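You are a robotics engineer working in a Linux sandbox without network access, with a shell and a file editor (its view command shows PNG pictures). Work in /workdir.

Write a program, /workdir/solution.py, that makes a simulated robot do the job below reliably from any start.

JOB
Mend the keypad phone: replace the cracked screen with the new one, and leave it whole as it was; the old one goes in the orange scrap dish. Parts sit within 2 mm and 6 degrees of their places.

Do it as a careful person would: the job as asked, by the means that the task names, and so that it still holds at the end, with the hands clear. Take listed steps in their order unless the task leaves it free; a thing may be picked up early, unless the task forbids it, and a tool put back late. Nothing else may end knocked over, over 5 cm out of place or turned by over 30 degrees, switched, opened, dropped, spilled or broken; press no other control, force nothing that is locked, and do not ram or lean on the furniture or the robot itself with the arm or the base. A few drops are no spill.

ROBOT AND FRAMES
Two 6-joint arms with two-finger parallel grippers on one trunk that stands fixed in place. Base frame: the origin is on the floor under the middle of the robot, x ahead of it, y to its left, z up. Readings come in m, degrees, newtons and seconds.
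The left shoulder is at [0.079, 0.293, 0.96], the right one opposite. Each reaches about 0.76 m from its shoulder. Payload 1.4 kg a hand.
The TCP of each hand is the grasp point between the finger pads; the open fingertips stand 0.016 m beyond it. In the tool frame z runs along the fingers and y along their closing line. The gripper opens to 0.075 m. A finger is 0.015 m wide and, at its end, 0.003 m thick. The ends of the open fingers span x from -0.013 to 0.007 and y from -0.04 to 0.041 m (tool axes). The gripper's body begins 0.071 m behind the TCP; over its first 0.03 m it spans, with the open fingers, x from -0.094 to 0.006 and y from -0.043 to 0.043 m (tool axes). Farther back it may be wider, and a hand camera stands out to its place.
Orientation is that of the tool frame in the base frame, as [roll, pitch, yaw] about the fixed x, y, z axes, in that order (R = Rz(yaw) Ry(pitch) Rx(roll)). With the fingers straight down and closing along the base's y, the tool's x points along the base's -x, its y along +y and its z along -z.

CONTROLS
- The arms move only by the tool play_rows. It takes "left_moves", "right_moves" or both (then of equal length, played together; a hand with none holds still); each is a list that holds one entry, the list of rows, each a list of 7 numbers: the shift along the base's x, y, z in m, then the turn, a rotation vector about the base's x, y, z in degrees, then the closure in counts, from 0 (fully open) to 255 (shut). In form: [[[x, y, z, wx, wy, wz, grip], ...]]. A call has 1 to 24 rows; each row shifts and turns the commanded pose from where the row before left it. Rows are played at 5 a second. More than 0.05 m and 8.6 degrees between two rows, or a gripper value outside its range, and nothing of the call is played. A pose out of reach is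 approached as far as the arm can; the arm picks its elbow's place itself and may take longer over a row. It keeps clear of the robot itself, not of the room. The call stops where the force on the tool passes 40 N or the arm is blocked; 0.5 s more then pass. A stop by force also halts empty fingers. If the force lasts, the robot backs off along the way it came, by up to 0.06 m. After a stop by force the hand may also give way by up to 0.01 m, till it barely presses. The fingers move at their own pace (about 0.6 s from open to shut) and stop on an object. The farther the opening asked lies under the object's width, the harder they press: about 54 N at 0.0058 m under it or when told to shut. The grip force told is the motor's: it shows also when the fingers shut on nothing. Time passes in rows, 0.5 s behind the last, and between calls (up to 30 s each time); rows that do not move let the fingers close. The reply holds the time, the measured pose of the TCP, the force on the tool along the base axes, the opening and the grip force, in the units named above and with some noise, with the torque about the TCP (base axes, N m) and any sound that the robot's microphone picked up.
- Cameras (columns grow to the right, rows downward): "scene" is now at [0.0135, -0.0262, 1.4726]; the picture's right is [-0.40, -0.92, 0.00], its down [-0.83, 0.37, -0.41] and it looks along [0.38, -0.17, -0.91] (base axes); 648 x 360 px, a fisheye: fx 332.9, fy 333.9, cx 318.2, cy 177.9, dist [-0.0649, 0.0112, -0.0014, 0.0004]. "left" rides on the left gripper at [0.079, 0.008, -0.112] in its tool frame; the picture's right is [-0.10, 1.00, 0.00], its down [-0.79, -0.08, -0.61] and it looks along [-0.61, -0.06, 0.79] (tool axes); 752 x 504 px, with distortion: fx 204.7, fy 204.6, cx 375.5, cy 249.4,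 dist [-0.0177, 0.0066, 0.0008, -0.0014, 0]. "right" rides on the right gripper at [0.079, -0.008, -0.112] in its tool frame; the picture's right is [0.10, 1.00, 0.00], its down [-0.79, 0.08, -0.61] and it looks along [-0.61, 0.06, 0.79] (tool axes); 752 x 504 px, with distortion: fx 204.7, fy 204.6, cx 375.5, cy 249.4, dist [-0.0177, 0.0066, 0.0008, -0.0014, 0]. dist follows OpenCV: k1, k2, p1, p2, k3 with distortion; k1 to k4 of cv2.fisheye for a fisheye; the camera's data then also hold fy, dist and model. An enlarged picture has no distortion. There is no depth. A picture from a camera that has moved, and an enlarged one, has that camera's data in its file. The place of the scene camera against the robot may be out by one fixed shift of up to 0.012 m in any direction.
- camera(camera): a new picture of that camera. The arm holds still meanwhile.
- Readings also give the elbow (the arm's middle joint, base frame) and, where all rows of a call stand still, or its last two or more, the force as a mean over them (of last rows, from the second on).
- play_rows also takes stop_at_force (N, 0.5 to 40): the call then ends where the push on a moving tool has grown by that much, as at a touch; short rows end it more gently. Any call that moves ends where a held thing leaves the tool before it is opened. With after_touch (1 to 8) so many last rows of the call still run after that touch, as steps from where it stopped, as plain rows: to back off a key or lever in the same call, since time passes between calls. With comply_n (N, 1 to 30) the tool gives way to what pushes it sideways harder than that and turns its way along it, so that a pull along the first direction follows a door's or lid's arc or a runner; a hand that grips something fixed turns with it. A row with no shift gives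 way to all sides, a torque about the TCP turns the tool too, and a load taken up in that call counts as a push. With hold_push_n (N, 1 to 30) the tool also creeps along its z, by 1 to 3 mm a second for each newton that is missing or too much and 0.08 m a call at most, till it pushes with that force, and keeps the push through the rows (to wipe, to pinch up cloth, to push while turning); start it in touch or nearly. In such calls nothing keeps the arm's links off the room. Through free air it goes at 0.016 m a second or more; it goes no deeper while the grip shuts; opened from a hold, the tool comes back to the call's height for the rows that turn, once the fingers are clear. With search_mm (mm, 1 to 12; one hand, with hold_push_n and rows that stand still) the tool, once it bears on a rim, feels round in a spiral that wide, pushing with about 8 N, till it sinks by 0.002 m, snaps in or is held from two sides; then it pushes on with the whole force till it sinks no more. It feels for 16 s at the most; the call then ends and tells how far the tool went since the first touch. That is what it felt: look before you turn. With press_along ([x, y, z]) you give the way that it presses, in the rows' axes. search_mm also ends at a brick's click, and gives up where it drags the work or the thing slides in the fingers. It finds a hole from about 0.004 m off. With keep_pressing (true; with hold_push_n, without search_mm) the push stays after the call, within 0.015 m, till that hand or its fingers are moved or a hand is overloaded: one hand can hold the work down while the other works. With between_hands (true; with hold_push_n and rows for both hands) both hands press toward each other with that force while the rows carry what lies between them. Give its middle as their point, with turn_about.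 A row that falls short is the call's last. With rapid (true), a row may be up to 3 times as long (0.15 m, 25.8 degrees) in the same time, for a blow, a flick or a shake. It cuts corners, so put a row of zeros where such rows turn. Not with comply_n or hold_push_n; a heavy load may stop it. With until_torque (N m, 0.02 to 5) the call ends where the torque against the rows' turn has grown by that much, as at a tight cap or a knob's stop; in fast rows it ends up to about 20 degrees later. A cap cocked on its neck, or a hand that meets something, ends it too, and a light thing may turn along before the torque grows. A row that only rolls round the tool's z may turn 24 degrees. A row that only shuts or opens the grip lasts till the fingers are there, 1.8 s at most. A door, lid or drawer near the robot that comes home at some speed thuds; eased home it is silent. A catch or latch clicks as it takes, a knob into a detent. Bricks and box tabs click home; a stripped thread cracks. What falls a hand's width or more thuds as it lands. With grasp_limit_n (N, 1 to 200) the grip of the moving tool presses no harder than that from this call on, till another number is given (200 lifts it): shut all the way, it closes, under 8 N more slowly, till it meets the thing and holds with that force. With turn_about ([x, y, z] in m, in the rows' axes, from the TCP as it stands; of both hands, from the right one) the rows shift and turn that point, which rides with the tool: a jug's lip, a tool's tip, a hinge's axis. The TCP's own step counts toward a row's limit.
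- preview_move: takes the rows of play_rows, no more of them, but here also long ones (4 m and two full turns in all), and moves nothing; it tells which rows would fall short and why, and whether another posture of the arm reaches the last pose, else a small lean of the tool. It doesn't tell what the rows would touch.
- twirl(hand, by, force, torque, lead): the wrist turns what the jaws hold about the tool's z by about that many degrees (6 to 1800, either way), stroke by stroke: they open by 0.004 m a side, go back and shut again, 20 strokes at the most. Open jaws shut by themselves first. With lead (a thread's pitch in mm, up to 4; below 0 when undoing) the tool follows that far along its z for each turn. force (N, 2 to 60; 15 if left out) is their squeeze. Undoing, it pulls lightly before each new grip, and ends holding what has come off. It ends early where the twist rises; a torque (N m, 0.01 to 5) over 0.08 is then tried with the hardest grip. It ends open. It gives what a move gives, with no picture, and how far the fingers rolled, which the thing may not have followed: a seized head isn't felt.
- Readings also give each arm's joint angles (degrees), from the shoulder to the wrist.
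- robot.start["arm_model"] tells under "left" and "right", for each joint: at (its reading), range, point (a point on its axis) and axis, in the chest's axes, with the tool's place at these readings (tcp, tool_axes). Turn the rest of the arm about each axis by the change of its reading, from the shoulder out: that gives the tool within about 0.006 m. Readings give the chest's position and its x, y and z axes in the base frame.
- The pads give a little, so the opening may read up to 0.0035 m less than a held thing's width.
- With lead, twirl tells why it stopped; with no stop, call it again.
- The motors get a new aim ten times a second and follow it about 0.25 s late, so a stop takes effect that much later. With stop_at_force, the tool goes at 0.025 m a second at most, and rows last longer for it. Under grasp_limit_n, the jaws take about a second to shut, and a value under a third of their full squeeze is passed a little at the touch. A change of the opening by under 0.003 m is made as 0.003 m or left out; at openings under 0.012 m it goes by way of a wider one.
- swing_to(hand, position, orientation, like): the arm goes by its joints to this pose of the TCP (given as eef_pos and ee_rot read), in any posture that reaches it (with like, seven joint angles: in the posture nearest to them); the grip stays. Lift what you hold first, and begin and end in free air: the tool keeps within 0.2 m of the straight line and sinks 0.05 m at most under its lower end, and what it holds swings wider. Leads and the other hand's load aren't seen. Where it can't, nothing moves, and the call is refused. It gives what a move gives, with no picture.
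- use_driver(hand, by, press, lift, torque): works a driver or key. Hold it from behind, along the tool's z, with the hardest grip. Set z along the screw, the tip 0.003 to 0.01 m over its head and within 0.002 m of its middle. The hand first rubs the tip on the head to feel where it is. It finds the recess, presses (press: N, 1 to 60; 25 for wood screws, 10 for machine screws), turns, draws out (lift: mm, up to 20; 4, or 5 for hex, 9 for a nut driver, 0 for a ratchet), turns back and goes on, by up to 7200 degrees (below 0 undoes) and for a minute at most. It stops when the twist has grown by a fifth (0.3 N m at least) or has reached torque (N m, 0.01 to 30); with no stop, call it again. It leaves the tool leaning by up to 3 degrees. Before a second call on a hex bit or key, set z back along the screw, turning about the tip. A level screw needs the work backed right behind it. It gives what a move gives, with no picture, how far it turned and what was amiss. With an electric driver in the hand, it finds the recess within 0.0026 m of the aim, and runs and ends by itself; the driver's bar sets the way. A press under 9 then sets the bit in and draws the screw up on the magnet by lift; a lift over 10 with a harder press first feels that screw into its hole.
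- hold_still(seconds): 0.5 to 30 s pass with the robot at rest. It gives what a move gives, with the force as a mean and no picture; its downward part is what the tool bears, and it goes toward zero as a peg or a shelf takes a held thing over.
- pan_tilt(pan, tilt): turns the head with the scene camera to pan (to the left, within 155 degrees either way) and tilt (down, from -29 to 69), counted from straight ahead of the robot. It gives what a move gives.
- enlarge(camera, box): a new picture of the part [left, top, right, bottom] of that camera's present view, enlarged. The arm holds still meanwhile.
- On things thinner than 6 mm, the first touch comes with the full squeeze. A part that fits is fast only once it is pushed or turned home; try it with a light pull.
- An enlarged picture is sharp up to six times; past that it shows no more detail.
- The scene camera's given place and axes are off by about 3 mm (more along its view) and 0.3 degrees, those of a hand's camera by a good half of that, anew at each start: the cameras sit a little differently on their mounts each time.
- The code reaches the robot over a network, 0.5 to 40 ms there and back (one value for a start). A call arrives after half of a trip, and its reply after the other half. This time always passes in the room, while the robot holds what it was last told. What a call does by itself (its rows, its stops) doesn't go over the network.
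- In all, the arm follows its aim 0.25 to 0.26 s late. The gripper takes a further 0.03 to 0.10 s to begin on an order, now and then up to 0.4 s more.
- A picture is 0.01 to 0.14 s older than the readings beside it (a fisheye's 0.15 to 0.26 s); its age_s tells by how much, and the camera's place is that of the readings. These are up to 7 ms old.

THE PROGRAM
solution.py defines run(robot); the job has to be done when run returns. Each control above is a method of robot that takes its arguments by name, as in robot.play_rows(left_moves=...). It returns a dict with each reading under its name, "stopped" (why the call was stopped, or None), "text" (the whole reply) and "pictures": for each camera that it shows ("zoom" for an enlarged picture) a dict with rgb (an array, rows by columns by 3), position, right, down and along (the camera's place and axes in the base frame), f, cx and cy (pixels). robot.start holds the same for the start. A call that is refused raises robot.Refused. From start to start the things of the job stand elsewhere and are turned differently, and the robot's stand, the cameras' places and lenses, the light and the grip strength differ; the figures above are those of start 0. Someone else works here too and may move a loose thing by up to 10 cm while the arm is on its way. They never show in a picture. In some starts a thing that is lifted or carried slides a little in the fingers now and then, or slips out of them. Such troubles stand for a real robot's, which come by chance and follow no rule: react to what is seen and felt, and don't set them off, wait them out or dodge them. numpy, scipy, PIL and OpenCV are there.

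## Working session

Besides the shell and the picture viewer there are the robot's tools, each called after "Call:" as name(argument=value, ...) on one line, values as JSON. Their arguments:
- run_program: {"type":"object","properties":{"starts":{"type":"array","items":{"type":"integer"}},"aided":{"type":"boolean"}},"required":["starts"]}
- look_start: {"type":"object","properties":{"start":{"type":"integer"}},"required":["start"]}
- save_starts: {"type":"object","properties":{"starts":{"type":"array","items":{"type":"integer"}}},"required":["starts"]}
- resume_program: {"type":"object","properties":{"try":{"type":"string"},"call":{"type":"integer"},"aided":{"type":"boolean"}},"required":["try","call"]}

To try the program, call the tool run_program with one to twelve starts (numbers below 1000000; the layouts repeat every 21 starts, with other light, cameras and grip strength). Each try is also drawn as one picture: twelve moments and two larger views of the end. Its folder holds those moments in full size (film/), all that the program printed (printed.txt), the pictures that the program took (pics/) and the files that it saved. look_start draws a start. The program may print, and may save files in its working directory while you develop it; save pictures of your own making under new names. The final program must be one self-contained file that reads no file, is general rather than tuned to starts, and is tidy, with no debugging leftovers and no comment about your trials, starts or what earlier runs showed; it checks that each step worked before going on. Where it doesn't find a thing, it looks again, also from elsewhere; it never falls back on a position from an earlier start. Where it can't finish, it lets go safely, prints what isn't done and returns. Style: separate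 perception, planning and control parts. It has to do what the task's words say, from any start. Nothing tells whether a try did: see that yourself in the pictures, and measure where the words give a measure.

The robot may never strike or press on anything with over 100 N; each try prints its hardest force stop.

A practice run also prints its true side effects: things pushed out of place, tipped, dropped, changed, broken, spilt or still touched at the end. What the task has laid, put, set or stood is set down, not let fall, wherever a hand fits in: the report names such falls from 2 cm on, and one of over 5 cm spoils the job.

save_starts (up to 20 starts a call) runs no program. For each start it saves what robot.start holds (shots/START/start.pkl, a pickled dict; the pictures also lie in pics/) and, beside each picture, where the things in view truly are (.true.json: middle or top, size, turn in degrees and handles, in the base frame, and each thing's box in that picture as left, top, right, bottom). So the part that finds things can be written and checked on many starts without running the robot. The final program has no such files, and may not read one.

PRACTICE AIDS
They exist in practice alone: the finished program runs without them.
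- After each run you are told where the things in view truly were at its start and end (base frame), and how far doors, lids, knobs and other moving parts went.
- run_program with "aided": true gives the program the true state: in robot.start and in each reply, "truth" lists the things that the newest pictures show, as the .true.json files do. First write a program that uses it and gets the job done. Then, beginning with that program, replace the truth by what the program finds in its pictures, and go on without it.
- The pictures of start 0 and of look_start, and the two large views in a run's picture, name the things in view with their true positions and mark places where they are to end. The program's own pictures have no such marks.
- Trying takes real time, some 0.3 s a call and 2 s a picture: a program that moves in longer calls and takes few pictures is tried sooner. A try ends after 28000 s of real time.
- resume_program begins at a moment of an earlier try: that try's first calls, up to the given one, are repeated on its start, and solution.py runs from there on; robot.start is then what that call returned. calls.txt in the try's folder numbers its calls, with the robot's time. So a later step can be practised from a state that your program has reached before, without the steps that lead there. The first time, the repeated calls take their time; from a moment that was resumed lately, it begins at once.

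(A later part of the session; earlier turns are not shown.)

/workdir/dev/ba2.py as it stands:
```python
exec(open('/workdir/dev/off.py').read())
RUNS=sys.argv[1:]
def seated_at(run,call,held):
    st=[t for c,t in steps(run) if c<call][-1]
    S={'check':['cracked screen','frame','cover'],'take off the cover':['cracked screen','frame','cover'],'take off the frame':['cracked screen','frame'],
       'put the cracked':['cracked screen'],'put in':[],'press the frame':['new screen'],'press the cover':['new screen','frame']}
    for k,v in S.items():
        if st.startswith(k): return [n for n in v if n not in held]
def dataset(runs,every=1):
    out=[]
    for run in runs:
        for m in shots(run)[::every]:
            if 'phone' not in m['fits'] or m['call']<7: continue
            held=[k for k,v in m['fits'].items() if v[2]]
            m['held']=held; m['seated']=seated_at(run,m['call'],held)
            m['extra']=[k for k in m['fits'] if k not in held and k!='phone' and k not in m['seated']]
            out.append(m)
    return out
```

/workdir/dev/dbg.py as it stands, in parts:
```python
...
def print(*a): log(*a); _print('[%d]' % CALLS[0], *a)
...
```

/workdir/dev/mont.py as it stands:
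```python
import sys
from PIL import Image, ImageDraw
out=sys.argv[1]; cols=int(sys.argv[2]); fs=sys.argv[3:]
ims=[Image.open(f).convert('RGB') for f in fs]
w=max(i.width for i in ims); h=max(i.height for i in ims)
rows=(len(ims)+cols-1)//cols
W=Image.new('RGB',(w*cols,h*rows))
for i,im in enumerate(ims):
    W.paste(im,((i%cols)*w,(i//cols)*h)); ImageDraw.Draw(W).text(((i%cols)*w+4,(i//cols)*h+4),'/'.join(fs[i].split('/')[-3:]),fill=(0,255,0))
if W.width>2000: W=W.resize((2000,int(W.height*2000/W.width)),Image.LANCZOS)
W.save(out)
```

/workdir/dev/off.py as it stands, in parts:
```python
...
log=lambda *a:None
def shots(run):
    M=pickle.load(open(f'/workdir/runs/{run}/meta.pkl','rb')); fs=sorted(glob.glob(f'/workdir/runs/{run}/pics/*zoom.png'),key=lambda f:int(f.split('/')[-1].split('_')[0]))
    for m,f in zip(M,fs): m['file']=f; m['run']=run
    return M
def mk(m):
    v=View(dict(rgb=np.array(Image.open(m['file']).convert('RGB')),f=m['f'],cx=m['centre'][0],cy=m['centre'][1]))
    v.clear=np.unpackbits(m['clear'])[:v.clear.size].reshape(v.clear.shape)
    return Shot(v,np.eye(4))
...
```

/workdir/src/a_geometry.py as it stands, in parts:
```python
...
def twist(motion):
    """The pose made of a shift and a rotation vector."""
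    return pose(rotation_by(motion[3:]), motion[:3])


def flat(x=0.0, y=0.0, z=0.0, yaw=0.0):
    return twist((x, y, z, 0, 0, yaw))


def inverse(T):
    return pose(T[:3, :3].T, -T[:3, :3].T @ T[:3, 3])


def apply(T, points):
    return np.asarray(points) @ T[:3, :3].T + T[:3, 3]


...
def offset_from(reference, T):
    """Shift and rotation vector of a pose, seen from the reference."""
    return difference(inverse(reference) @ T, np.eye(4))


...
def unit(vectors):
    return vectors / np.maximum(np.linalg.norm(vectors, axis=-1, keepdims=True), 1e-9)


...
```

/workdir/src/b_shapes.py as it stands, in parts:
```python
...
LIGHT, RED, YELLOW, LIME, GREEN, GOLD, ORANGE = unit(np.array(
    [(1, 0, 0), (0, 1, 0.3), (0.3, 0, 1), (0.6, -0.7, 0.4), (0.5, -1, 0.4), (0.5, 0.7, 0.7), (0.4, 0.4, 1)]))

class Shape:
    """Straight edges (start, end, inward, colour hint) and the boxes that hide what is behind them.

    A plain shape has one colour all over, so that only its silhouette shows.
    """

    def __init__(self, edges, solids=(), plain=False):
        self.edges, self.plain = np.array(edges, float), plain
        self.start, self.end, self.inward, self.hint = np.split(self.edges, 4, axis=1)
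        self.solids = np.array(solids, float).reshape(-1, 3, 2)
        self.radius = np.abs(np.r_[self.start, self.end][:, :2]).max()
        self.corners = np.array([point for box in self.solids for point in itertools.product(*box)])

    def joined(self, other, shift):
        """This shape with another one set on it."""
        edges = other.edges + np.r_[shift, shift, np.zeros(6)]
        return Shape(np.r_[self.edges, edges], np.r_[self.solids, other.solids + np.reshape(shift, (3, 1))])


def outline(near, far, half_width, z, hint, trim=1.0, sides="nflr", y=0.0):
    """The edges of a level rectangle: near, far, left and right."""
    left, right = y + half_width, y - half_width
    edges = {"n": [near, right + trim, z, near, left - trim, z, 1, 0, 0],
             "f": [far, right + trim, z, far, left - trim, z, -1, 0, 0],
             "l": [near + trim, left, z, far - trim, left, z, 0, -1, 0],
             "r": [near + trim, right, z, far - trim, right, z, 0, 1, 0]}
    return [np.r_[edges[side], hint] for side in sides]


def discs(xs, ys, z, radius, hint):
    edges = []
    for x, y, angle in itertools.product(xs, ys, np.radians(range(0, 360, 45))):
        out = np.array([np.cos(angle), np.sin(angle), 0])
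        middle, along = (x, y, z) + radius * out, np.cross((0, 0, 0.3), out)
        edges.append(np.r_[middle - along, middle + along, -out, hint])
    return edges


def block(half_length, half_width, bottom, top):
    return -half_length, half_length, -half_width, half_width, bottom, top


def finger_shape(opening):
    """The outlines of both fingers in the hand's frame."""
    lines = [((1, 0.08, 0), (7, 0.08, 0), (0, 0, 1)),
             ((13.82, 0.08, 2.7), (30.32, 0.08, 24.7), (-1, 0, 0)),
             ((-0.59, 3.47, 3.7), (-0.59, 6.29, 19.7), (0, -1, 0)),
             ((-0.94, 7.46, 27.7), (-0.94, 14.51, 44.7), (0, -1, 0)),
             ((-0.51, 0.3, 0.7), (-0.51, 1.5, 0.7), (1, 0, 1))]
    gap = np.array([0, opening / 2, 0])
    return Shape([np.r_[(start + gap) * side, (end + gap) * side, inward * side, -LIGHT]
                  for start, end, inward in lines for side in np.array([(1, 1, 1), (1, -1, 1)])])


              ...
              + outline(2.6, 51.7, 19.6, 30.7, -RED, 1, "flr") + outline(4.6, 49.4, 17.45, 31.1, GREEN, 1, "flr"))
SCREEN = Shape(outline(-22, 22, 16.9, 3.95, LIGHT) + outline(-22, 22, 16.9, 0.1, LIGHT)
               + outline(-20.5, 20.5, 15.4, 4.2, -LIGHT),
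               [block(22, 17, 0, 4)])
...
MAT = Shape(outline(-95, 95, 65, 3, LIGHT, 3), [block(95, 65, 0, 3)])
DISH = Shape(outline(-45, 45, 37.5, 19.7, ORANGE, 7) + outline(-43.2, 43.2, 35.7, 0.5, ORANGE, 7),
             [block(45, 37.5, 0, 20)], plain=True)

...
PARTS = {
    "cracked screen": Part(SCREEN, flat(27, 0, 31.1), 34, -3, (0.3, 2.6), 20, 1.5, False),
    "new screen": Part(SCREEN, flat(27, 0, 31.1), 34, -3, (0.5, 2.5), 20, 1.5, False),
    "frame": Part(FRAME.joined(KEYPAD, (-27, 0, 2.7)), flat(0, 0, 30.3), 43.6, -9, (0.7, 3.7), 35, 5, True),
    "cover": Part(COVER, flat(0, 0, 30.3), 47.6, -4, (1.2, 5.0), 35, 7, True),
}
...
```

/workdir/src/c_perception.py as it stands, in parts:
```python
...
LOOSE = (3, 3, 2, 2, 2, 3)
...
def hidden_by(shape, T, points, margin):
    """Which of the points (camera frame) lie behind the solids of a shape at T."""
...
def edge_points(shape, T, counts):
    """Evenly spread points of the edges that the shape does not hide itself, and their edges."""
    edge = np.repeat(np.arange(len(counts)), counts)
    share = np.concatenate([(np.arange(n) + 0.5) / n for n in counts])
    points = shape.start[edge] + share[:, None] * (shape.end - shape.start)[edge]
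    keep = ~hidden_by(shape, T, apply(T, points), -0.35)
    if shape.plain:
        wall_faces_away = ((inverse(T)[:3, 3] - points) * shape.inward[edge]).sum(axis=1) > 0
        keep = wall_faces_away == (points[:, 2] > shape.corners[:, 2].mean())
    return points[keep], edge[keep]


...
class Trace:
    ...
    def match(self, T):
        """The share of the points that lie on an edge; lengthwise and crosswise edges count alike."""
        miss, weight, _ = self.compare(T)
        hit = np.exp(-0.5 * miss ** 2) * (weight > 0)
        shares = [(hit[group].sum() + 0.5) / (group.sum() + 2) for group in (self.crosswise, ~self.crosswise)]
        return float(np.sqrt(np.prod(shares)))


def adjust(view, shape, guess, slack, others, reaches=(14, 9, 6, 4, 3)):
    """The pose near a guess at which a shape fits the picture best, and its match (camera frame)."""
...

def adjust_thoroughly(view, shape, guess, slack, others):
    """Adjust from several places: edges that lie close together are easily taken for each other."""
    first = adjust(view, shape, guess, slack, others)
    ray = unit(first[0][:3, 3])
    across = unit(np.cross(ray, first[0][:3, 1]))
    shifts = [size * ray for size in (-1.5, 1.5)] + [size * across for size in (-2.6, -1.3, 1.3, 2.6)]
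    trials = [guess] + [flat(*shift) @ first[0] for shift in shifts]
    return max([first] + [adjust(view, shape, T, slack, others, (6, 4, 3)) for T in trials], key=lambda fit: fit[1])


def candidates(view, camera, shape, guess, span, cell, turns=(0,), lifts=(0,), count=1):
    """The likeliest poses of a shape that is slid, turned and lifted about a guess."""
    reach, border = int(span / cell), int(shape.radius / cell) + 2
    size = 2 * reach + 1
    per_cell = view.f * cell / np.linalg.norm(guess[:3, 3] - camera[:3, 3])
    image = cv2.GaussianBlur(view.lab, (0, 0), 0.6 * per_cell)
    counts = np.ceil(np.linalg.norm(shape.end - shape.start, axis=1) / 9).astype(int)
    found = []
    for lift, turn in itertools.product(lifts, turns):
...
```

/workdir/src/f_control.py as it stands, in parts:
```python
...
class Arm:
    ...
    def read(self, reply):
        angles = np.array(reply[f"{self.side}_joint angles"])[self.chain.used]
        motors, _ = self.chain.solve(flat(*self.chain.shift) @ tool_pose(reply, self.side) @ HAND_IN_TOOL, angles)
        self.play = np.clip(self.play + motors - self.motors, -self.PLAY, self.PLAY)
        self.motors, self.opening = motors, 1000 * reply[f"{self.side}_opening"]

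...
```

View /tmp/m.png

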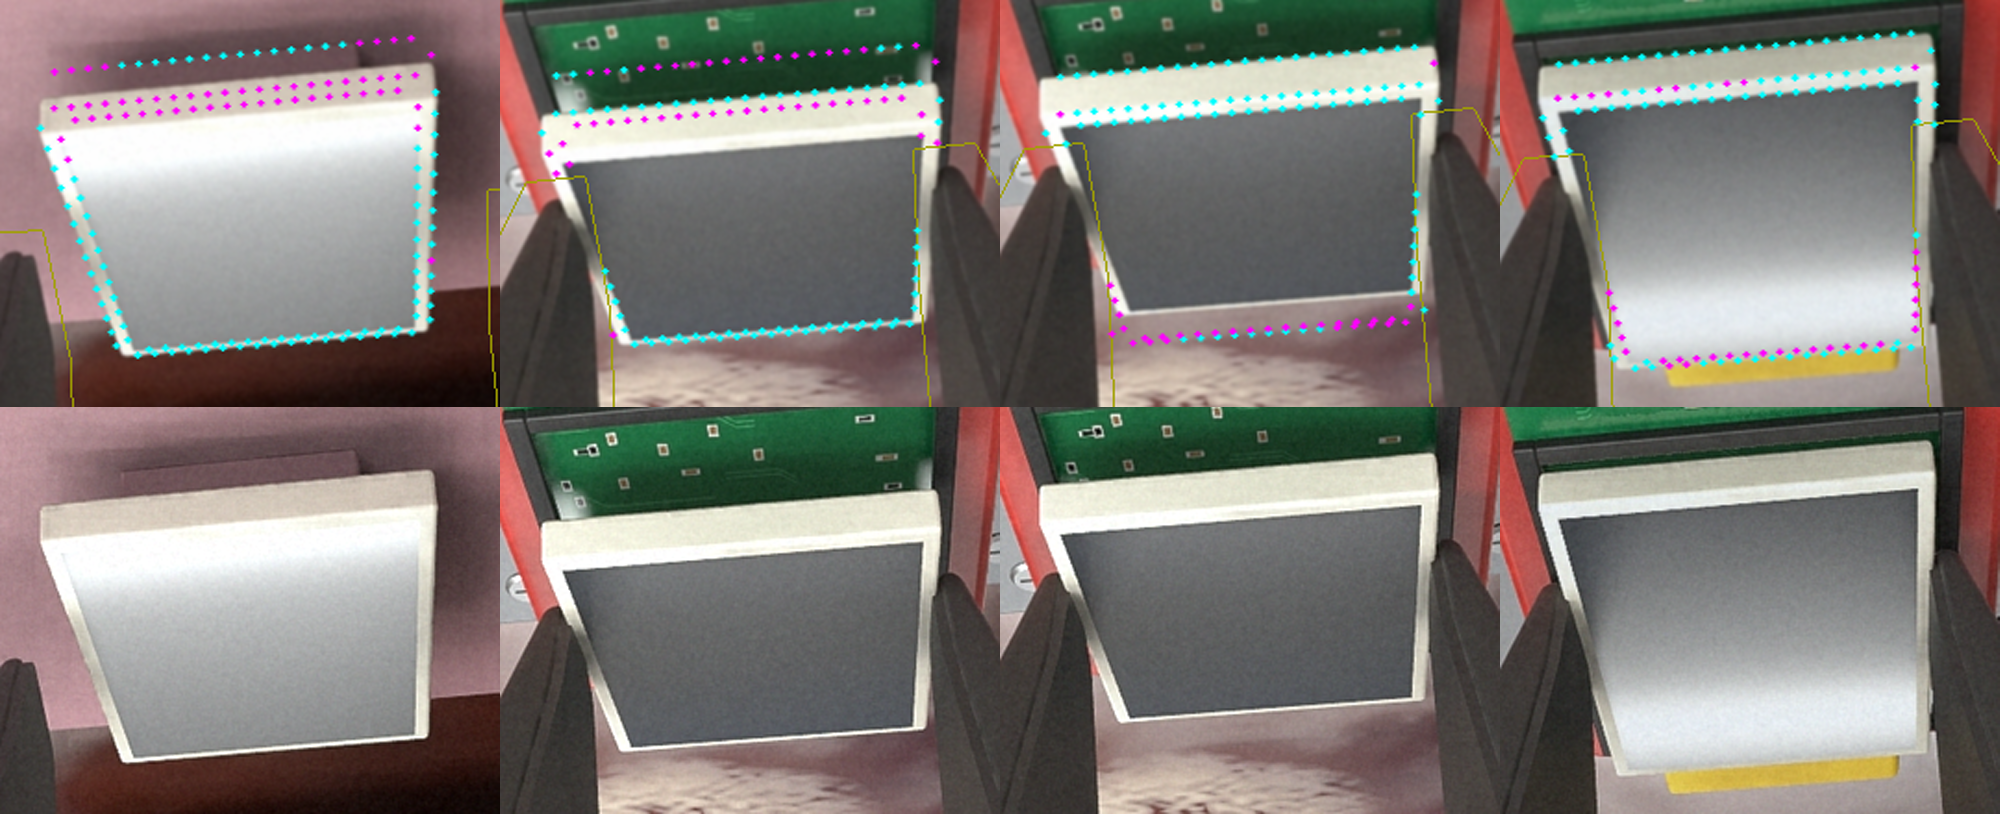

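```bash
cd /workdir; python3 - <<'E'
s=open('src/b_shapes.py').read()
a=s.index("class Shape:"); b=s.index("def outline(")
s=s[:a]+'''class Shape:
    """Straight edges and the boxes that hide what is behind them.

    An edge has a start, an end, its inward direction, a colour hint and a facing: it shows only
    where its wall faces the camera (1), only where it does not (-1), or in either case (0).
    """

    def __init__(self, edges, solids=()):
        self.edges = np.array(edges, float)
        self.start, self.end, self.inward, self.hint = np.split(self.edges[:, :12], 4, axis=1)
        self.facing = self.edges[:, 12]
        self.solids = np.array(solids, float).reshape(-1, 3, 2)
        self.radius = np.abs(np.r_[self.start, self.end][:, :2]).max()
        self.corners = np.array([point for box in self.solids for point in itertools.product(*box)])

    def joined(self, other, shift):
        """This shape with another one set on it."""
        edges = other.edges + np.r_[shift, shift, np.zeros(7)]
        return Shape(np.r_[self.edges, edges], np.r_[self.solids, other.solids + np.reshape(shift, (3, 1))])


'''+s[b:]
s=s.replace('''sides="nflr", y=0.0):''','''sides="nflr", y=0.0, facing=0):''').replace("[np.r_[edges[side], hint] for","[np.r_[edges[side], hint, facing] for")
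s=s.replace("-out, hint])","-out, hint, 0])").replace("inward * side, -LIGHT]","inward * side, -LIGHT, 0]")
s=s.replace("""outline(-22, 22, 16.9, 3.95, LIGHT) + outline(-22, 22, 16.9, 0.1, LIGHT)""","""outline(-22, 22, 16.9, 3.95, LIGHT, facing=-1) + outline(-22, 22, 16.9, 0.1, LIGHT, facing=1)""")
s=s.replace("""DISH = Shape(outline(-45, 45, 37.5, 19.7, ORANGE, 7) + outline(-43.2, 43.2, 35.7, 0.5, ORANGE, 7),
             [block(45, 37.5, 0, 20)], plain=True)""","""DISH = Shape(outline(-45, 45, 37.5, 19.7, ORANGE, 7, facing=-1) + outline(-43.2, 43.2, 35.7, 0.5, ORANGE, 7, facing=1),
             [block(43.5, 36, 0, 20)])""")
open('src/b_shapes.py','w').write(s)
s=open('src/c_perception.py').read()
a=s.index("    keep = ~hidden_by(shape, T, apply"); b=s.index("    return points[keep], edge[keep]")
s=s[:a]+'''    facing = np.sign(((points - inverse(T)[:3, 3]) * shape.inward[edge]).sum(axis=1))
    keep = ~hidden_by(shape, T, apply(T, points), -0.35) & (facing * shape.facing[edge] >= 0)
'''+s[b:]
a=s.index("def adjust_thoroughly"); b=s.index("def candidates(")
s=s[:a]+'''def adjust_thoroughly(view, shape, guess, slack, others):
    """Adjust from several poses: edges that lie close together are easily taken for each other."""
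    def best_of(trials):
        return max([best] + [adjust(view, shape, T, slack, others, (6, 4, 3)) for T in trials], key=lambda fit: fit[1])

    best = adjust(view, shape, guess, slack, others)
    ray = unit(best[0][:3, 3])
    best = best_of([guess] + [flat(*size * ray) @ best[0] for size in (-1.5, 1.5)])
    if best[1] < 0.87:
        across = 1.3 * unit(np.cross(ray, best[0][:3, 1]))
        best = best_of([flat(*shift * across) @ best[0] @ twist((0, 0, 0, 0, pitch * 100 / shape.radius, 0))
                        for shift, pitch in itertools.product(range(-2, 3), repeat=2) if abs(shift * pitch) < 3])
    return best


'''+s[b:]
open('src/c_perception.py','w').write(s)
E
cat > /tmp/a.py <<'E'
exec(open('/workdir/dev/ba2.py').read())
for run in ['034_start%d'%i for i in (0,2)]:
    L=open(f'/workdir/runs/{run}/log.txt').read().split('\n'); n=0
    for m in shots(run):
        for name in ('new screen','cracked screen','dish'):
            if name not in m['fits'] or m['call']<7: continue
            n+=1
            if name=='new screen' and m['fits'][name][2] and n%2: continue
            sh=mk(m); P0,m0,held=m['fits'][name]; t=time.time()
            P,mp=adjust_thoroughly(sh.view,DISH if name=='dish' else SCREEN,P0,LOOSE,[])
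            ref=inverse(m['mount']) if held else m['fits']['phone'][0]@PARTS[name].seat if 'phone' in m['fits'] else P0
            print(run[-1],m['call'],name[:3],'held' if held else 'seat' if 'phone' in m['fits'] else 'free',offset_from(ref,P).round(1),'m %.2f %.2f t %.2f'%(m0,mp,time.time()-t), 'moved %.1f'%abs(offset_from(P0,P)[:3]).max())
E
time python3 /tmp/a.py | sed 's/  */ /g'
```

```text
0 81 cra seat [ 3. -0. 0.9 -0.1 -8.7 0.1] m 0.83 0.76 t 0.10 moved 3.2
0 83 cra seat [-0.7 0. 0.1 -0.4 -0.9 0.1] m 0.84 0.80 t 0.12 moved 0.4
0 91 cra held [ 1. 0.1 -2.8 -0.1 30.2 0.1] m 0.77 0.81 t 0.11 moved 0.5
0 93 cra held [ 1.1 -0. -3.2 -0.2 30.2 0.1] m 0.94 0.90 t 0.02 moved 0.5
0 93 dis free [-0.1 0. 0.1 0. 0.1 -0. ] m 0.96 0.82 t 0.10 moved 0.1
0 95 cra held [ 1.1 0. -3.1 -0.2 30.2 0.1] m 0.96 0.89 t 0.02 moved 0.4
0 102 cra free [-0.1 0. 0.1 0.1 0.1 -0. ] m 0.98 0.82 t 0.12 moved 0.1
0 106 new free [10.6 -1.2 -7.5 -0.1 0.9 -0.1] m 0.58 0.96 t 0.02 moved 10.6
0 108 new free [ 0.2 -0. -0.1 -0.1 0.3 -0. ] m 0.91 0.89 t 0.02 moved 0.2
0 110 new free [ 2.7 -0. -0.1 -0. 4.3 0. ] m 0.71 0.79 t 0.12 moved 2.7
0 119 new held [ 6. -0.2 -3.8 -0.2 29.3 -0.6] m 0.66 0.86 t 0.09 moved 3.8
0 126 new held [ 5.1 0.1 -4.1 0.3 32.4 -0.3] m 0.69 0.92 t 0.12 moved 2.5
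0 136 new held [ 5. 0.1 -3.8 0.2 32.1 -0.4] m 0.68 0.91 t 0.12 moved 2.3
0 143 new held [ 5. 0.1 -3.7 0.2 31.5 -0.4] m 0.68 0.92 t 0.12 moved 2.2
0 149 new held [ 5. 0.1 -3.7 0.2 31.5 -0.4] m 0.60 0.91 t 0.11 moved 2.1
0 153 new held [ 5.3 0.1 -3.1 0.1 28. -0.5] m 0.67 0.78 t 0.11 moved 1.9
0 159 new held [ 5.5 0.1 -3.4 0.1 27.3 -0.3] m 0.68 0.91 t 0.11 moved 2.2
0 165 new held [ 5.5 0. -3.3 0.1 27.4 -0.3] m 0.70 0.92 t 0.11 moved 2.1
0 169 new held [ 5.6 0. -3.4 0.1 26.8 -0.3] m 0.70 0.93 t 0.11 moved 2.1
0 175 new held [ 5.6 0. -3.4 0.1 26.7 -0.3] m 0.64 0.91 t 0.11 moved 2.2
0 181 new held [ 5.6 0.1 -2.8 0.1 24.6 -0.3] m 0.72 0.84 t 0.11 moved 3.4
0 185 new held [ 5.7 0. -3. 0. 24.2 -0.3] m 0.74 0.93 t 0.11 moved 3.6
0 192 new held [ 5.7 0.1 -2.8 0.1 23.9 -0.2] m 0.74 0.89 t 0.12 moved 3.5
0 199 new held [ 6.9 0. -1.9 0.2 16.4 -0.2] m 0.68 0.71 t 0.08 moved 1.2
0 203 new held [ 6.6 0.4 -1.4 1.1 17.1 0.5] m 0.63 0.61 t 0.12 moved 1.4
0 209 new free [ 0.3 -0. -0.1 -0.1 0.4 -0. ] m 0.98 0.87 t 0.13 moved 0.3
0 210 new seat [-0. 0.2 -0.1 -0.4 0.8 -0. ] m 0.96 0.92 t 0.02 moved 0.3
2 77 cra seat [ 2.5 -0. 1.3 -0.7 -8.3 -0.3] m 0.75 0.69 t 0.10 moved 2.6
2 79 cra seat [-0.5 0. 0. -0.3 -0.9 0.1] m 0.67 0.65 t 0.12 moved 0.4
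2 85 cra held [ 0.8 0. -2.9 -0.4 30.2 0.1] m 0.70 0.66 t 0.12 moved 0.5
2 87 cra held [ 0.7 -0. -2.9 -0.5 30.2 -0.1] m 0.93 0.78 t 0.10 moved 0.2
2 87 dis free [ 0.1 -0. 0. -0.1 -0.1 -0. ] m 0.95 0.81 t 0.10 moved 0.1
2 89 cra held [ 0.8 0. -3. -0.4 30.1 -0.1] m 0.88 0.81 t 0.12 moved 0.3
2 96 cra free [ 0.1 -0. -0.1 0. -0.1 0. ] m 0.98 0.78 t 0.13 moved 0.1
2 102 new free [ 0.1 -0. -0.1 -0.1 0.1 -0. ] m 0.98 0.97 t 0.03 moved 0.1
2 104 new free [ 0.2 -0. -0.1 -0.1 0.1 -0. ] m 0.95 0.92 t 0.03 moved 0.2
2 110 new held [ 2.3 0.1 -3.1 0.2 17.6 -0.2] m 0.83 0.80 t 0.12 moved 0.2
2 115 new held [ 2. 0.1 -3.3 0.3 18.8 -0.1] m 0.75 0.71 t 0.12 moved 0.2
2 125 new held [ 2. 0.1 -3.2 0.2 18.8 -0.2] m 0.73 0.74 t 0.11 moved 0.3
2 136 new held [ 2.3 0.1 -3.1 0.1 17.8 -0.3] m 0.76 0.72 t 0.11 moved 0.3
2 142 new free [ 0.1 -0. -0.1 -0.1 0.1 -0. ] m 0.98 0.84 t 0.12 moved 0.1
2 143 new seat [ 0.4 0.1 -0.2 -0.2 -0. 0. ] m 0.96 0.92 t 0.02 moved 0.9
real	0m5.307s
user	0m5.470s
sys	0m0.104s
```

```bash
cd /workdir; python3 - <<'E'
s=open('src/c_perception.py').read()
s=s.replace('''    def best_of(trials):
        return max([best] + [adjust(view, shape, T, slack, others, (6, 4, 3)) for T in trials], key=lambda fit: fit[1])
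''','''    def best_of(trials):
        fits = [best] + [adjust(view, shape, T, slack, others, (6, 4, 3)) for T in trials]
        return max(fits, key=lambda fit: fit[1] - 0.03 * np.linalg.norm(offset_from(guess, fit[0]) / slack))
''')
open('src/c_perception.py','w').write(s)
E
cat > /tmp/a.py <<'E'
exec(open('/workdir/dev/ba2.py').read())
def S(top,inner,outer): return Shape(outline(-22, 22, 16.9, 3.95, outer, facing=top) + outline(-22, 22, 16.9, 0.1, outer, facing=1)+ outline(-20.5, 20.5, 15.4, 4.2, inner),[block(22, 17, 0, 4)])
u=lambda *a:unit(np.array(a,float))
V={'sil':S(-1,-LIGHT,LIGHT),'top':S(0,-LIGHT,LIGHT),'sil blue':S(-1,u(-.4,0,-1),LIGHT),'top blue':S(0,u(-.4,0,-1),LIGHT),'sil any':S(-1,ANY,ANY),'top any':S(0,ANY,ANY),'top blue any':S(0,u(-.4,0,-1),ANY),'sil blue any':S(-1,u(-.4,0,-1),ANY)}
cases=[]
for run,calls in (('034_start0',(81,83,203,205,210)),('034_start1',(78,80,122,127)),('034_start2',(77,79,136,138,143)),('034_start3',(79,81,124,129))):
    for m in shots(run):
        if m['call'] in calls: cases.append((m,mk(m),m['fits']['phone'][0]@flat(27,0,31.1)))
for k,shape in V.items():
    rng=np.random.default_rng(0); E=[]; ms=[]
    for m,sh,T in cases:
        e=[]
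        for i in range(3):
            P,mp=adjust_thoroughly(sh.view,shape,T@twist(rng.normal(size=6)*(1,.3,1,.3,2,.3)),LOOSE,[]); e.append(offset_from(T,P)[[0,2,4]]); ms.append(mp)
        E.append(abs(np.array(e)).mean(0))
    E=np.array(E); print(f'{k:13s}',E.mean(0),'m %.2f %.2f'%(np.mean(ms),min(ms)),E[:,2].round(1))
E
time python3 /tmp/a.py | sed 's/  */ /g'
```

```text
sil [0.35 0.42 0.67] m 0.80 0.61 [0.2 0.9 1.2 0.2 0.9 1. 0.1 0.3 1.3 2.8 0.9 0. 0.7 0.1 0.1 0.7 0. 0.5]
top [0.25 0.42 0.49] m 0.78 0.57 [0.7 0.3 1.3 1.6 0.6 0.8 0. 0.1 1.1 0.1 0.5 0.1 0.7 0.2 0.3 0.1 0.1 0.3]
sil blue [0.48 0.46 0.86] m 0.83 0.63 [1.3 0.8 0.6 0.2 0.4 1. 0.1 0.3 1.3 0.6 1. 1.3 1.3 0.3 0.1 2.2 2.2 0.6]
top blue [0.34 0.47 0.76] m 0.80 0.56 [1.4 0.4 1. 0.9 0.2 0.7 0. 0.2 1. 0.6 0.6 1.4 1.4 0.2 0.3 2.2 0.9 0.3]
sil any [0.73 0.44 1.16] m 0.86 0.70 [2.5 1.8 0.4 0.2 0.9 1.3 0.8 2.2 1.3 1. 1.8 0.1 0.1 0. 1.2 1.8 2.4 1.2]
top any [0.51 0.44 0.93] m 0.83 0.64 [2.6 1. 0. 0.1 0.7 1.2 0.3 1.3 1. 0.6 1.3 0.2 0.2 0.1 2.5 1.1 1.2 1.3]
top blue any [0.33 0.42 0.55] m 0.80 0.56 [1.2 0.4 0. 0.1 0.3 0.7 0. 0.7 0.9 0.3 1.4 0.6 0.1 0.3 0.4 0.8 1.2 0.4]
sil blue any [0.47 0.44 0.71] m 0.83 0.59 [0.3 0.8 0.3 0.2 0.5 0.9 0.3 0.2 1.3 0.4 1.3 0.5 0.4 0.1 0.1 2.2 2.1 0.6]
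real	0m37.954s
user	0m38.054s
sys	0m0.092s
```

```bash
cd /workdir; sed -i 's/outline(-22, 22, 16.9, 3.95, LIGHT, facing=-1)/outline(-22, 22, 16.9, 3.95, LIGHT)/' src/b_shapes.py; sed -i 's/hit = np.exp(-0.5 \* miss \*\* 2) \* (weight > 0)/hit = (weight > 0) \/ (1 + (miss \/ 1.35) ** 4)/' src/c_perception.py; ls runs/034_start1 | grep "^v0[56]" | tr '\n' ' ';ls runs/034_start3 | grep "^v0[67]" | tr '\n' ' '; python3 dev/mont.py /tmp/m.png 3 runs/034_start1/v{060,063,065}.jpg runs/031_start0/v{058,061,063}.jpg
```

```text
v055.jpg v057.jpg v060.jpg v063.jpg v065.jpg v067.jpg v061.jpg v063.jpg v066.jpg v068.jpg v075.jpg v079.jpg 
```

View /tmp/m.png

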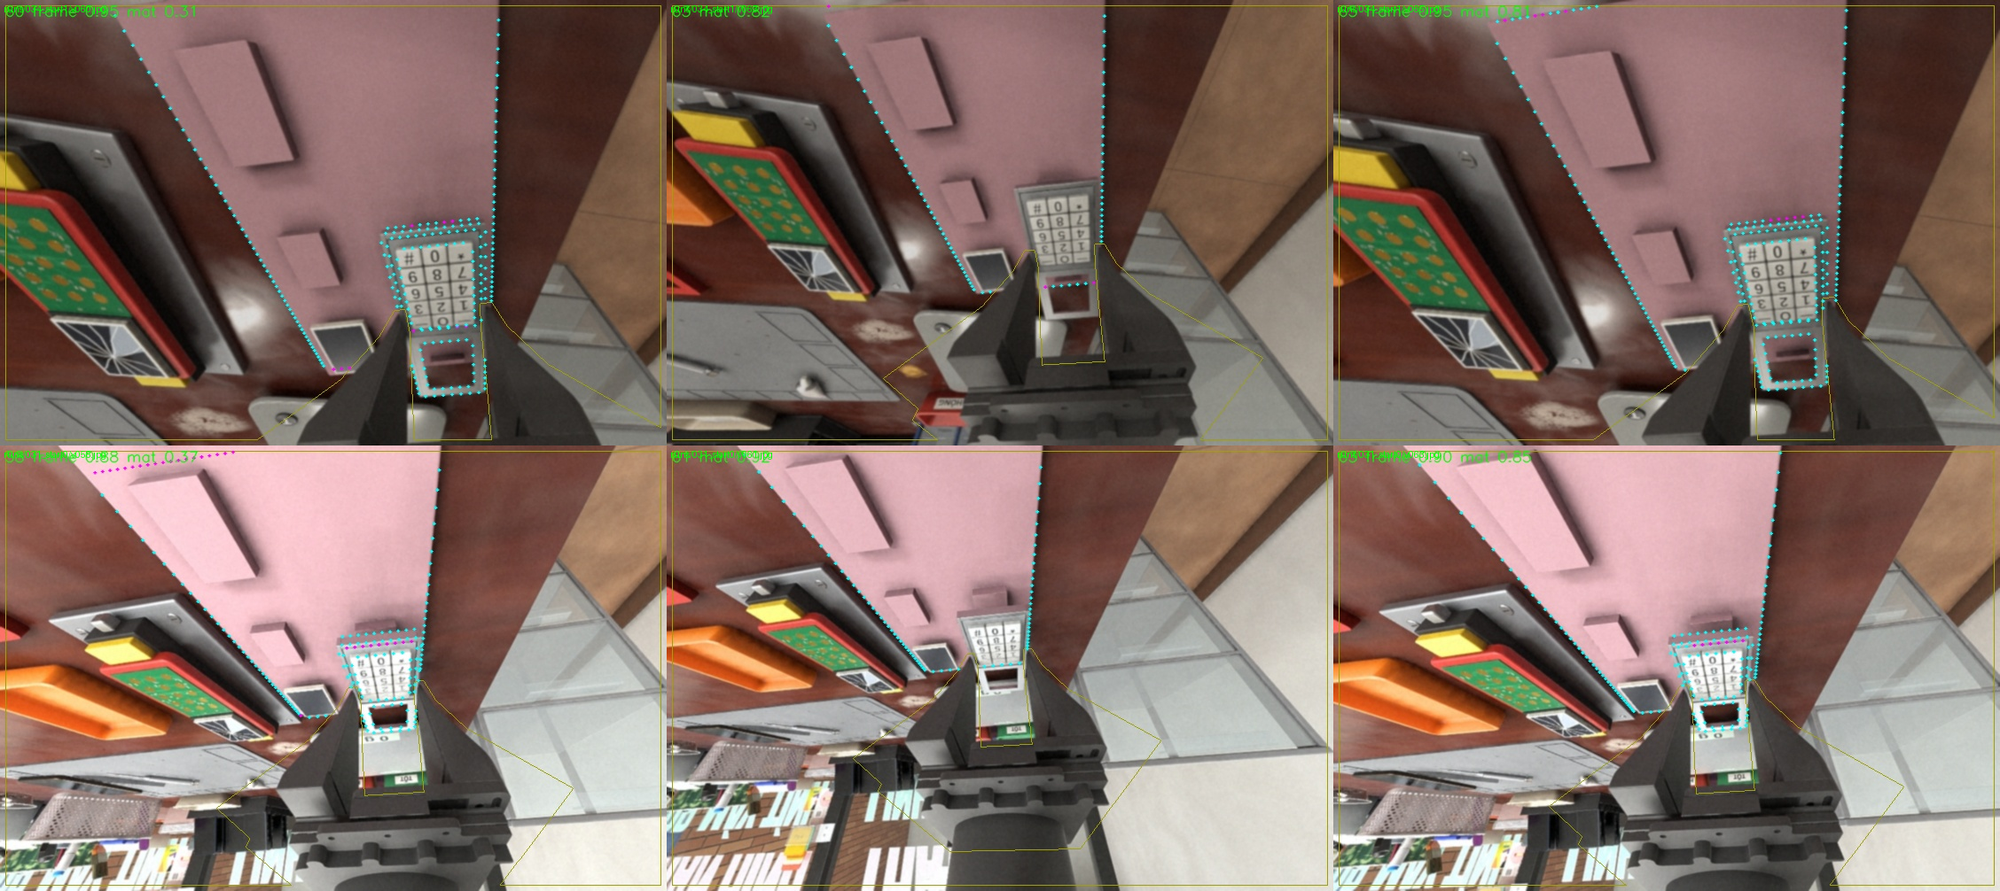

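```bash
cd /workdir; cat > solution.py <<'E'
def run(robot):
    print(robot.start["text"][:1500])
    print(robot.start["arm_model"]["left"]["range"])
E
```

```text
(no output)
```

Call:
resume_program(try="034_start0", call=313)

```text
start 0: the program ran to its end; ended at 468 s after 0 calls; force stops 0; side effects: none; picture: runs/036_start0/film.png
truly, at the start (base frame, m): new screen middle [0.539, 0.177, 0.766], turned -92.0 degrees; keypad middle [0.488, 0.1, 0.786], turned -90.0 degrees; front cover middle [0.515, 0.1, 0.784], turned -90.0 degrees; cracked screen middle [0.542, 0.1, 0.783], turned -90.0 degrees; orange scrap dish top [0.515, -0.026, 0.754], turned -92.0 degrees; scrap dish middle [0.515, -0.026, 0.76], turned -92.0 degrees; screen rest middle [0.483, 0.213, 0.757], turned -92.0 degrees
truly, at the end (base frame, m): new screen middle [0.542, 0.1, 0.783], turned -90.0 degrees; keypad middle [0.488, 0.1, 0.786], turned -90.0 degrees; front cover middle [0.515, 0.1, 0.784], turned -90.0 degrees; cracked screen middle [0.514, -0.024, 0.756], turned -108.0 degrees; orange scrap dish top [0.515, -0.026, 0.754], turned -92.0 degrees; screen rest middle [0.483, 0.213, 0.757], turned -92.0 degrees
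truly, parts that move: kitchen scale tare button slides from 0 (shut) to 2 (open) mm: -0 at the start, -0 to -0 on the way, -0 at the end
time_s: 468.1
left_eef_pos: [0.2658, 0.3607, 1.0283]
left_ee_rot: [177.2, -1.8, -179.3]
left_force: [1.4, -0.2, 0.0]
left_torque: [0.02, 0.0, 0.06]
left_opening: 0.0548
left_gripper_force: 0.0
left_joint angles: [-11.8, -1.4, 0.0, 95.3, 87.3, 93.1, -11.1]
left_elbow: [0.0729, 0.3031, 1.2238]
left hand out of reach, approached as far as the arm can: row 17 (row 17: joint 4 at its end (1 is at the shoulder); short by 0.004 m and 0.0 degrees)
right_eef_pos: [0.2595, -0.3012, 1.0314]
right_ee_rot: [-179.9, 1.4, 180.0]
right_force: [-0.3, 0.6, 0.2]
right_torque: [-0.02, -0.12, 0.05]
right_opening: 0.0751
right_gripper_force: 0.1
right_joint angles: [-0.3, -6.4, 0.0, 98.6, 86.4, 90.1, -0.3]
right_elbow: [0.0512, -0.3001, 1.2221]
left joints allow a turn about the tool's z of: [50.0, -80.0]
chest position: [-0.0, -0.0, 0.9599]
chest axes: [[1.0, 0.0, 0.0], [0.0, 1.0, 0.0], [0.0, 0.0, 1.0]]
head pan, tilt: [9.9, 58.1]
[[-148.0, 173.0], [-88.0, 118.0], [0.0, 0.0], [2.0, 175.0], [-88.0, 88.0], [2.0, 178.0], [-118.0, 118.0]]
```

```bash
cd /workdir && ls && wc -l src/*.py && cat src/a_geometry.py src/b_shapes.py
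```

```text
__pycache__
dev
pics
runs
shots
solution.py
src
start0
   87 src/a_geometry.py
  126 src/b_shapes.py
  205 src/c_perception.py
  262 src/d_bench.py
   76 src/e_planning.py
  237 src/f_control.py
  229 src/g_skills.py
  143 src/h_job.py
 1365 total
"""Replace the cracked screen of a keypad phone that is clamped in a vise.

The cover and the screen frame (with the keypad in it) come off, the cracked screen goes into the
orange dish, the new one into the pocket, and frame and cover are pressed back on. Every step is
steered and checked by fitting edge models of the parts to the camera's pictures.

Lengths are in mm, angles in degrees and forces in N. A pose is a 4 x 4 matrix.
"""
import itertools
from dataclasses import dataclass, replace

import cv2
import numpy as np
from scipy.spatial.transform import Rotation

# ======================================================================================
# Geometry
# ======================================================================================


def pose(rotation=np.eye(3), position=(0, 0, 0)):
    result = np.eye(4)
    result[:3, :3], result[:3, 3] = rotation, position
    return result


def rotation_by(vector):
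    return cv2.Rodrigues(np.radians(np.asarray(vector, float)))[0]


def twist(motion):
    """The pose made of a shift and a rotation vector."""
    return pose(rotation_by(motion[3:]), motion[:3])


def flat(x=0.0, y=0.0, z=0.0, yaw=0.0):
    return twist((x, y, z, 0, 0, yaw))


def inverse(T):
    return pose(T[:3, :3].T, -T[:3, :3].T @ T[:3, 3])


def apply(T, points):
    return np.asarray(points) @ T[:3, :3].T + T[:3, 3]


def difference(goal, now):
    """The shift and the rotation vector, in the common frame, that lead from one pose to another."""
    turn = Rotation.from_matrix(goal[:3, :3] @ now[:3, :3].T).as_rotvec(degrees=True)
    return np.r_[goal[:3, 3] - now[:3, 3], turn]


def moved(T, motion):
    """The pose after a shift and a turn about its own origin, both in the common frame."""
    return pose(rotation_by(motion[3:]) @ T[:3, :3], T[:3, 3] + motion[:3])


def raised(T, height):
    return flat(z=height) @ T


def offset_from(reference, T):
    """Shift and rotation vector of a pose, seen from the reference."""
    return difference(inverse(reference) @ T, np.eye(4))


def yaw_of(T):
    return np.degrees(np.arctan2(T[1, 0], T[0, 0]))


def slant_of(T):
    return np.degrees(np.arccos(np.clip(T[2, 2], -1, 1)))


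def levelled(T):
    return flat(*T[:3, 3], yaw_of(T))


def unit(vectors):
    return vectors / np.maximum(np.linalg.norm(vectors, axis=-1, keepdims=True), 1e-9)


def within(motion, tolerance):
    return bool(np.all(np.abs(motion) <= tolerance))


# ======================================================================================
# Shapes of the things: the origin is the middle of the underside, x points to the screen's end
# ======================================================================================

# The way the Lab colour changes from the outside of an edge to its inside.
ANY = np.zeros(3)
LIGHT, RED, YELLOW, LIME, GREEN, GOLD, ORANGE = unit(np.array(
    [(1, 0, 0), (0, 1, 0.3), (0.3, 0, 1), (0.6, -0.7, 0.4), (0.5, -1, 0.4), (0.5, 0.7, 0.7), (0.4, 0.4, 1)]))


class Shape:
    """Straight edges and the boxes that hide what is behind them.

    An edge has a start, an end, its inward direction, a colour hint and a facing: it shows only
    where its wall faces the camera (1), only where it does not (-1), or in either case (0).
    """

    def __init__(self, edges, solids=()):
        self.edges = np.array(edges, float)
        self.start, self.end, self.inward, self.hint = np.split(self.edges[:, :12], 4, axis=1)
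        self.facing = self.edges[:, 12]
        self.solids = np.array(solids, float).reshape(-1, 3, 2)
        self.radius = np.abs(np.r_[self.start, self.end][:, :2]).max()
        self.corners = np.array([point for box in self.solids for point in itertools.product(*box)])

    def joined(self, other, shift):
        """This shape with another one set on it."""
        edges = other.edges + np.r_[shift, shift, np.zeros(7)]
        return Shape(np.r_[self.edges, edges], np.r_[self.solids, other.solids + np.reshape(shift, (3, 1))])


def outline(near, far, half_width, z, hint, trim=1.0, sides="nflr", y=0.0, facing=0):
    """The edges of a level rectangle: near, far, left and right."""
    left, right = y + half_width, y - half_width
    edges = {"n": [near, right + trim, z, near, left - trim, z, 1, 0, 0],
             "f": [far, right + trim, z, far, left - trim, z, -1, 0, 0],
             "l": [near + trim, left, z, far - trim, left, z, 0, -1, 0],
             "r": [near + trim, right, z, far - trim, right, z, 0, 1, 0]}
    return [np.r_[edges[side], hint, facing] for side in sides]


def discs(xs, ys, z, radius, hint):
    edges = []
    for x, y, angle in itertools.product(xs, ys, np.radians(range(0, 360, 45))):
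        out = np.array([np.cos(angle), np.sin(angle), 0])
        middle, along = (x, y, z) + radius * out, np.cross((0, 0, 0.3), out)
        edges.append(np.r_[middle - along, middle + along, -out, hint, 0])
    return edges


def block(half_length, half_width, bottom, top):
    return -half_length, half_length, -half_width, half_width, bottom, top


def finger_shape(opening):
    """The outlines of both fingers in the hand's frame."""
    lines = [((1, 0.08, 0), (7, 0.08, 0), (0, 0, 1)),
             ((13.82, 0.08, 2.7), (30.32, 0.08, 24.7), (-1, 0, 0)),
             ((-0.59, 3.47, 3.7), (-0.59, 6.29, 19.7), (0, -1, 0)),
             ((-0.94, 7.46, 27.7), (-0.94, 14.51, 44.7), (0, -1, 0)),
             ((-0.51, 0.3, 0.7), (-0.51, 1.5, 0.7), (1, 0, 1))]
    gap = np.array([0, opening / 2, 0])
    return Shape([np.r_[(start + gap) * side, (end + gap) * side, inward * side, -LIGHT, 0]
                  for start, end, inward in lines for side in np.array([(1, 1, 1), (1, -1, 1)])])


def hand_hulls(opening):
    """Convex pieces that cover the fingers and the gripper's body, in the hand's frame."""
    sections = [(-1, 13, 4.5), (22, 30, 8), (50, 53, 18.5), (85, 65, 45)]
    fingers = [[(x, side * (opening / 2 + y), z) for z, front, thick in pair
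                for x in (-2, front) for y in (-1, thick)]
               for side in (1, -1) for pair in zip(sections, sections[1:])]
    return fingers + [list(itertools.product((-3, 100), (-46, 46), (84, 100)))]


VISE = Shape(outline(-75.5, 75.5, 39.7, 7, ANY, 2) + discs((-66, 66), (-30, 30), 8.4, 3.1, ANY)
             + [edge for y in (-30, 30) for edge in outline(-66.2, -65.55, 2.7, 9, -LIGHT, 1, "nf", y)]
             + [edge for y in (-10.5, 10.5) for edge in outline(-69.8, 0, 5.5, 8.8, -LIGHT, 1, "n", y)]
             + outline(-70, -56, 15.8, 22, -LIGHT, 1, "lr")
             + outline(-68, 0, 13.9, 22.8, YELLOW, 1, "n") + outline(-68, -56, 14, 27.5, YELLOW, 1, "lr")
             + outline(-68, -56.4, 13.9, 28, LIME, 1, "f") + outline(56, 68.1, 13.9, 27.75, YELLOW, 1, "flr")
             + outline(-55.8, 0, 23.8, 23.2, RED, 4, "n"),
             [block(75.7, 39.6, 0, 7.2), block(70, 16, 0, 22), block(68, 13.8, 22, 27.6),
              block(55.6, 23.4, 22.4, 30.3), (-76, -70, -4, 4, 11, 19)])
BOARD = Shape(outline(-51.5, 2.56, 19.1, 31.1, -RED, 1, "nlr") + outline(-51.5, 2.56, 19.1, 31.4, GREEN, 1, "f")
              + discs(-44.05 + 9 * np.arange(5), (-10.95, 0, 10.95), 31.1, 2.56, GOLD)
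              + outline(2.6, 51.7, 19.6, 30.7, -RED, 1, "flr") + outline(4.6, 49.4, 17.45, 31.1, GREEN, 1, "flr"))
SCREEN = Shape(outline(-22, 22, 16.9, 3.95, LIGHT) + outline(-22, 22, 16.9, 0.1, LIGHT, facing=1)
               + outline(-20.5, 20.5, 15.4, 4.2, -LIGHT),
               [block(22, 17, 0, 4)])
FRAME = Shape(outline(-54.1, 53.9, 21.8, 6.2, ANY) + outline(-54.05, 53.9, 21.8, 0.25, ANY)
              + outline(7, 46.9, 14.9, 6.2, -LIGHT) + outline(-51.7, -2.4, 19.75, 6.2, -LIGHT, 1, "lr"),
              [block(53.9, 21.8, 0, 6.2)])
KEYPAD = Shape(outline(-21, 21, 16, 6.75, LIGHT, 2, "lr"), [block(21, 16, 2, 6.75)])
COVER = Shape(outline(-56.1, 56, 23.9, 8.3, ANY, 4) + outline(50.5, 52.1, 5.9, 8.3, -RED, 0.3, "nf")
              + outline(6.3, 47.4, 15.4, 8.3, -RED, 1, "nlr") + outline(6.3, 47.4, 15.4, 8.3, -LIGHT, 1, "f")
              + outline(-48.7, -4.9, 16.7, 8.3, -RED, 1, "nlr"),
              [block(56, 23.8, 0, 8.3)])
MAT = Shape(outline(-95, 95, 65, 3, LIGHT, 3), [block(95, 65, 0, 3)])
DISH = Shape(outline(-45, 45, 37.5, 19.7, ORANGE, 7, facing=-1) + outline(-43.2, 43.2, 35.7, 0.5, ORANGE, 7, facing=1),
             [block(43.5, 36, 0, 20)])


@dataclass(frozen=True)
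class Part:
    """A part of the phone: where it sits, and how it is gripped and put back."""
    shape: Shape
    seat: np.ndarray    # its place in the vise's frame
    width: float
    heel: float         # where along it the fingertips' heels go
    bite: tuple         # the least and the most that they may stay above its underside
    squeeze: float
    entry: float        # the height over its seat from which it may touch the phone
    snaps: bool         # whether it has to be pressed home


PARTS = {
    "cracked screen": Part(SCREEN, flat(27, 0, 31.1), 34, -3, (0.3, 2.6), 20, 1.5, False),
    "new screen": Part(SCREEN, flat(27, 0, 31.1), 34, -3, (0.5, 2.5), 20, 1.5, False),
    "frame": Part(FRAME.joined(KEYPAD, (-27, 0, 2.7)), flat(0, 0, 30.3), 43.6, -9, (0.7, 3.7), 35, 5, True),
    "cover": Part(COVER, flat(0, 0, 30.3), 47.6, -4, (1.2, 5.0), 35, 7, True),
}
FRAME_REST = flat(30, 31, 13)       # on the mat
DISH_FLOOR = flat(z=4)
```

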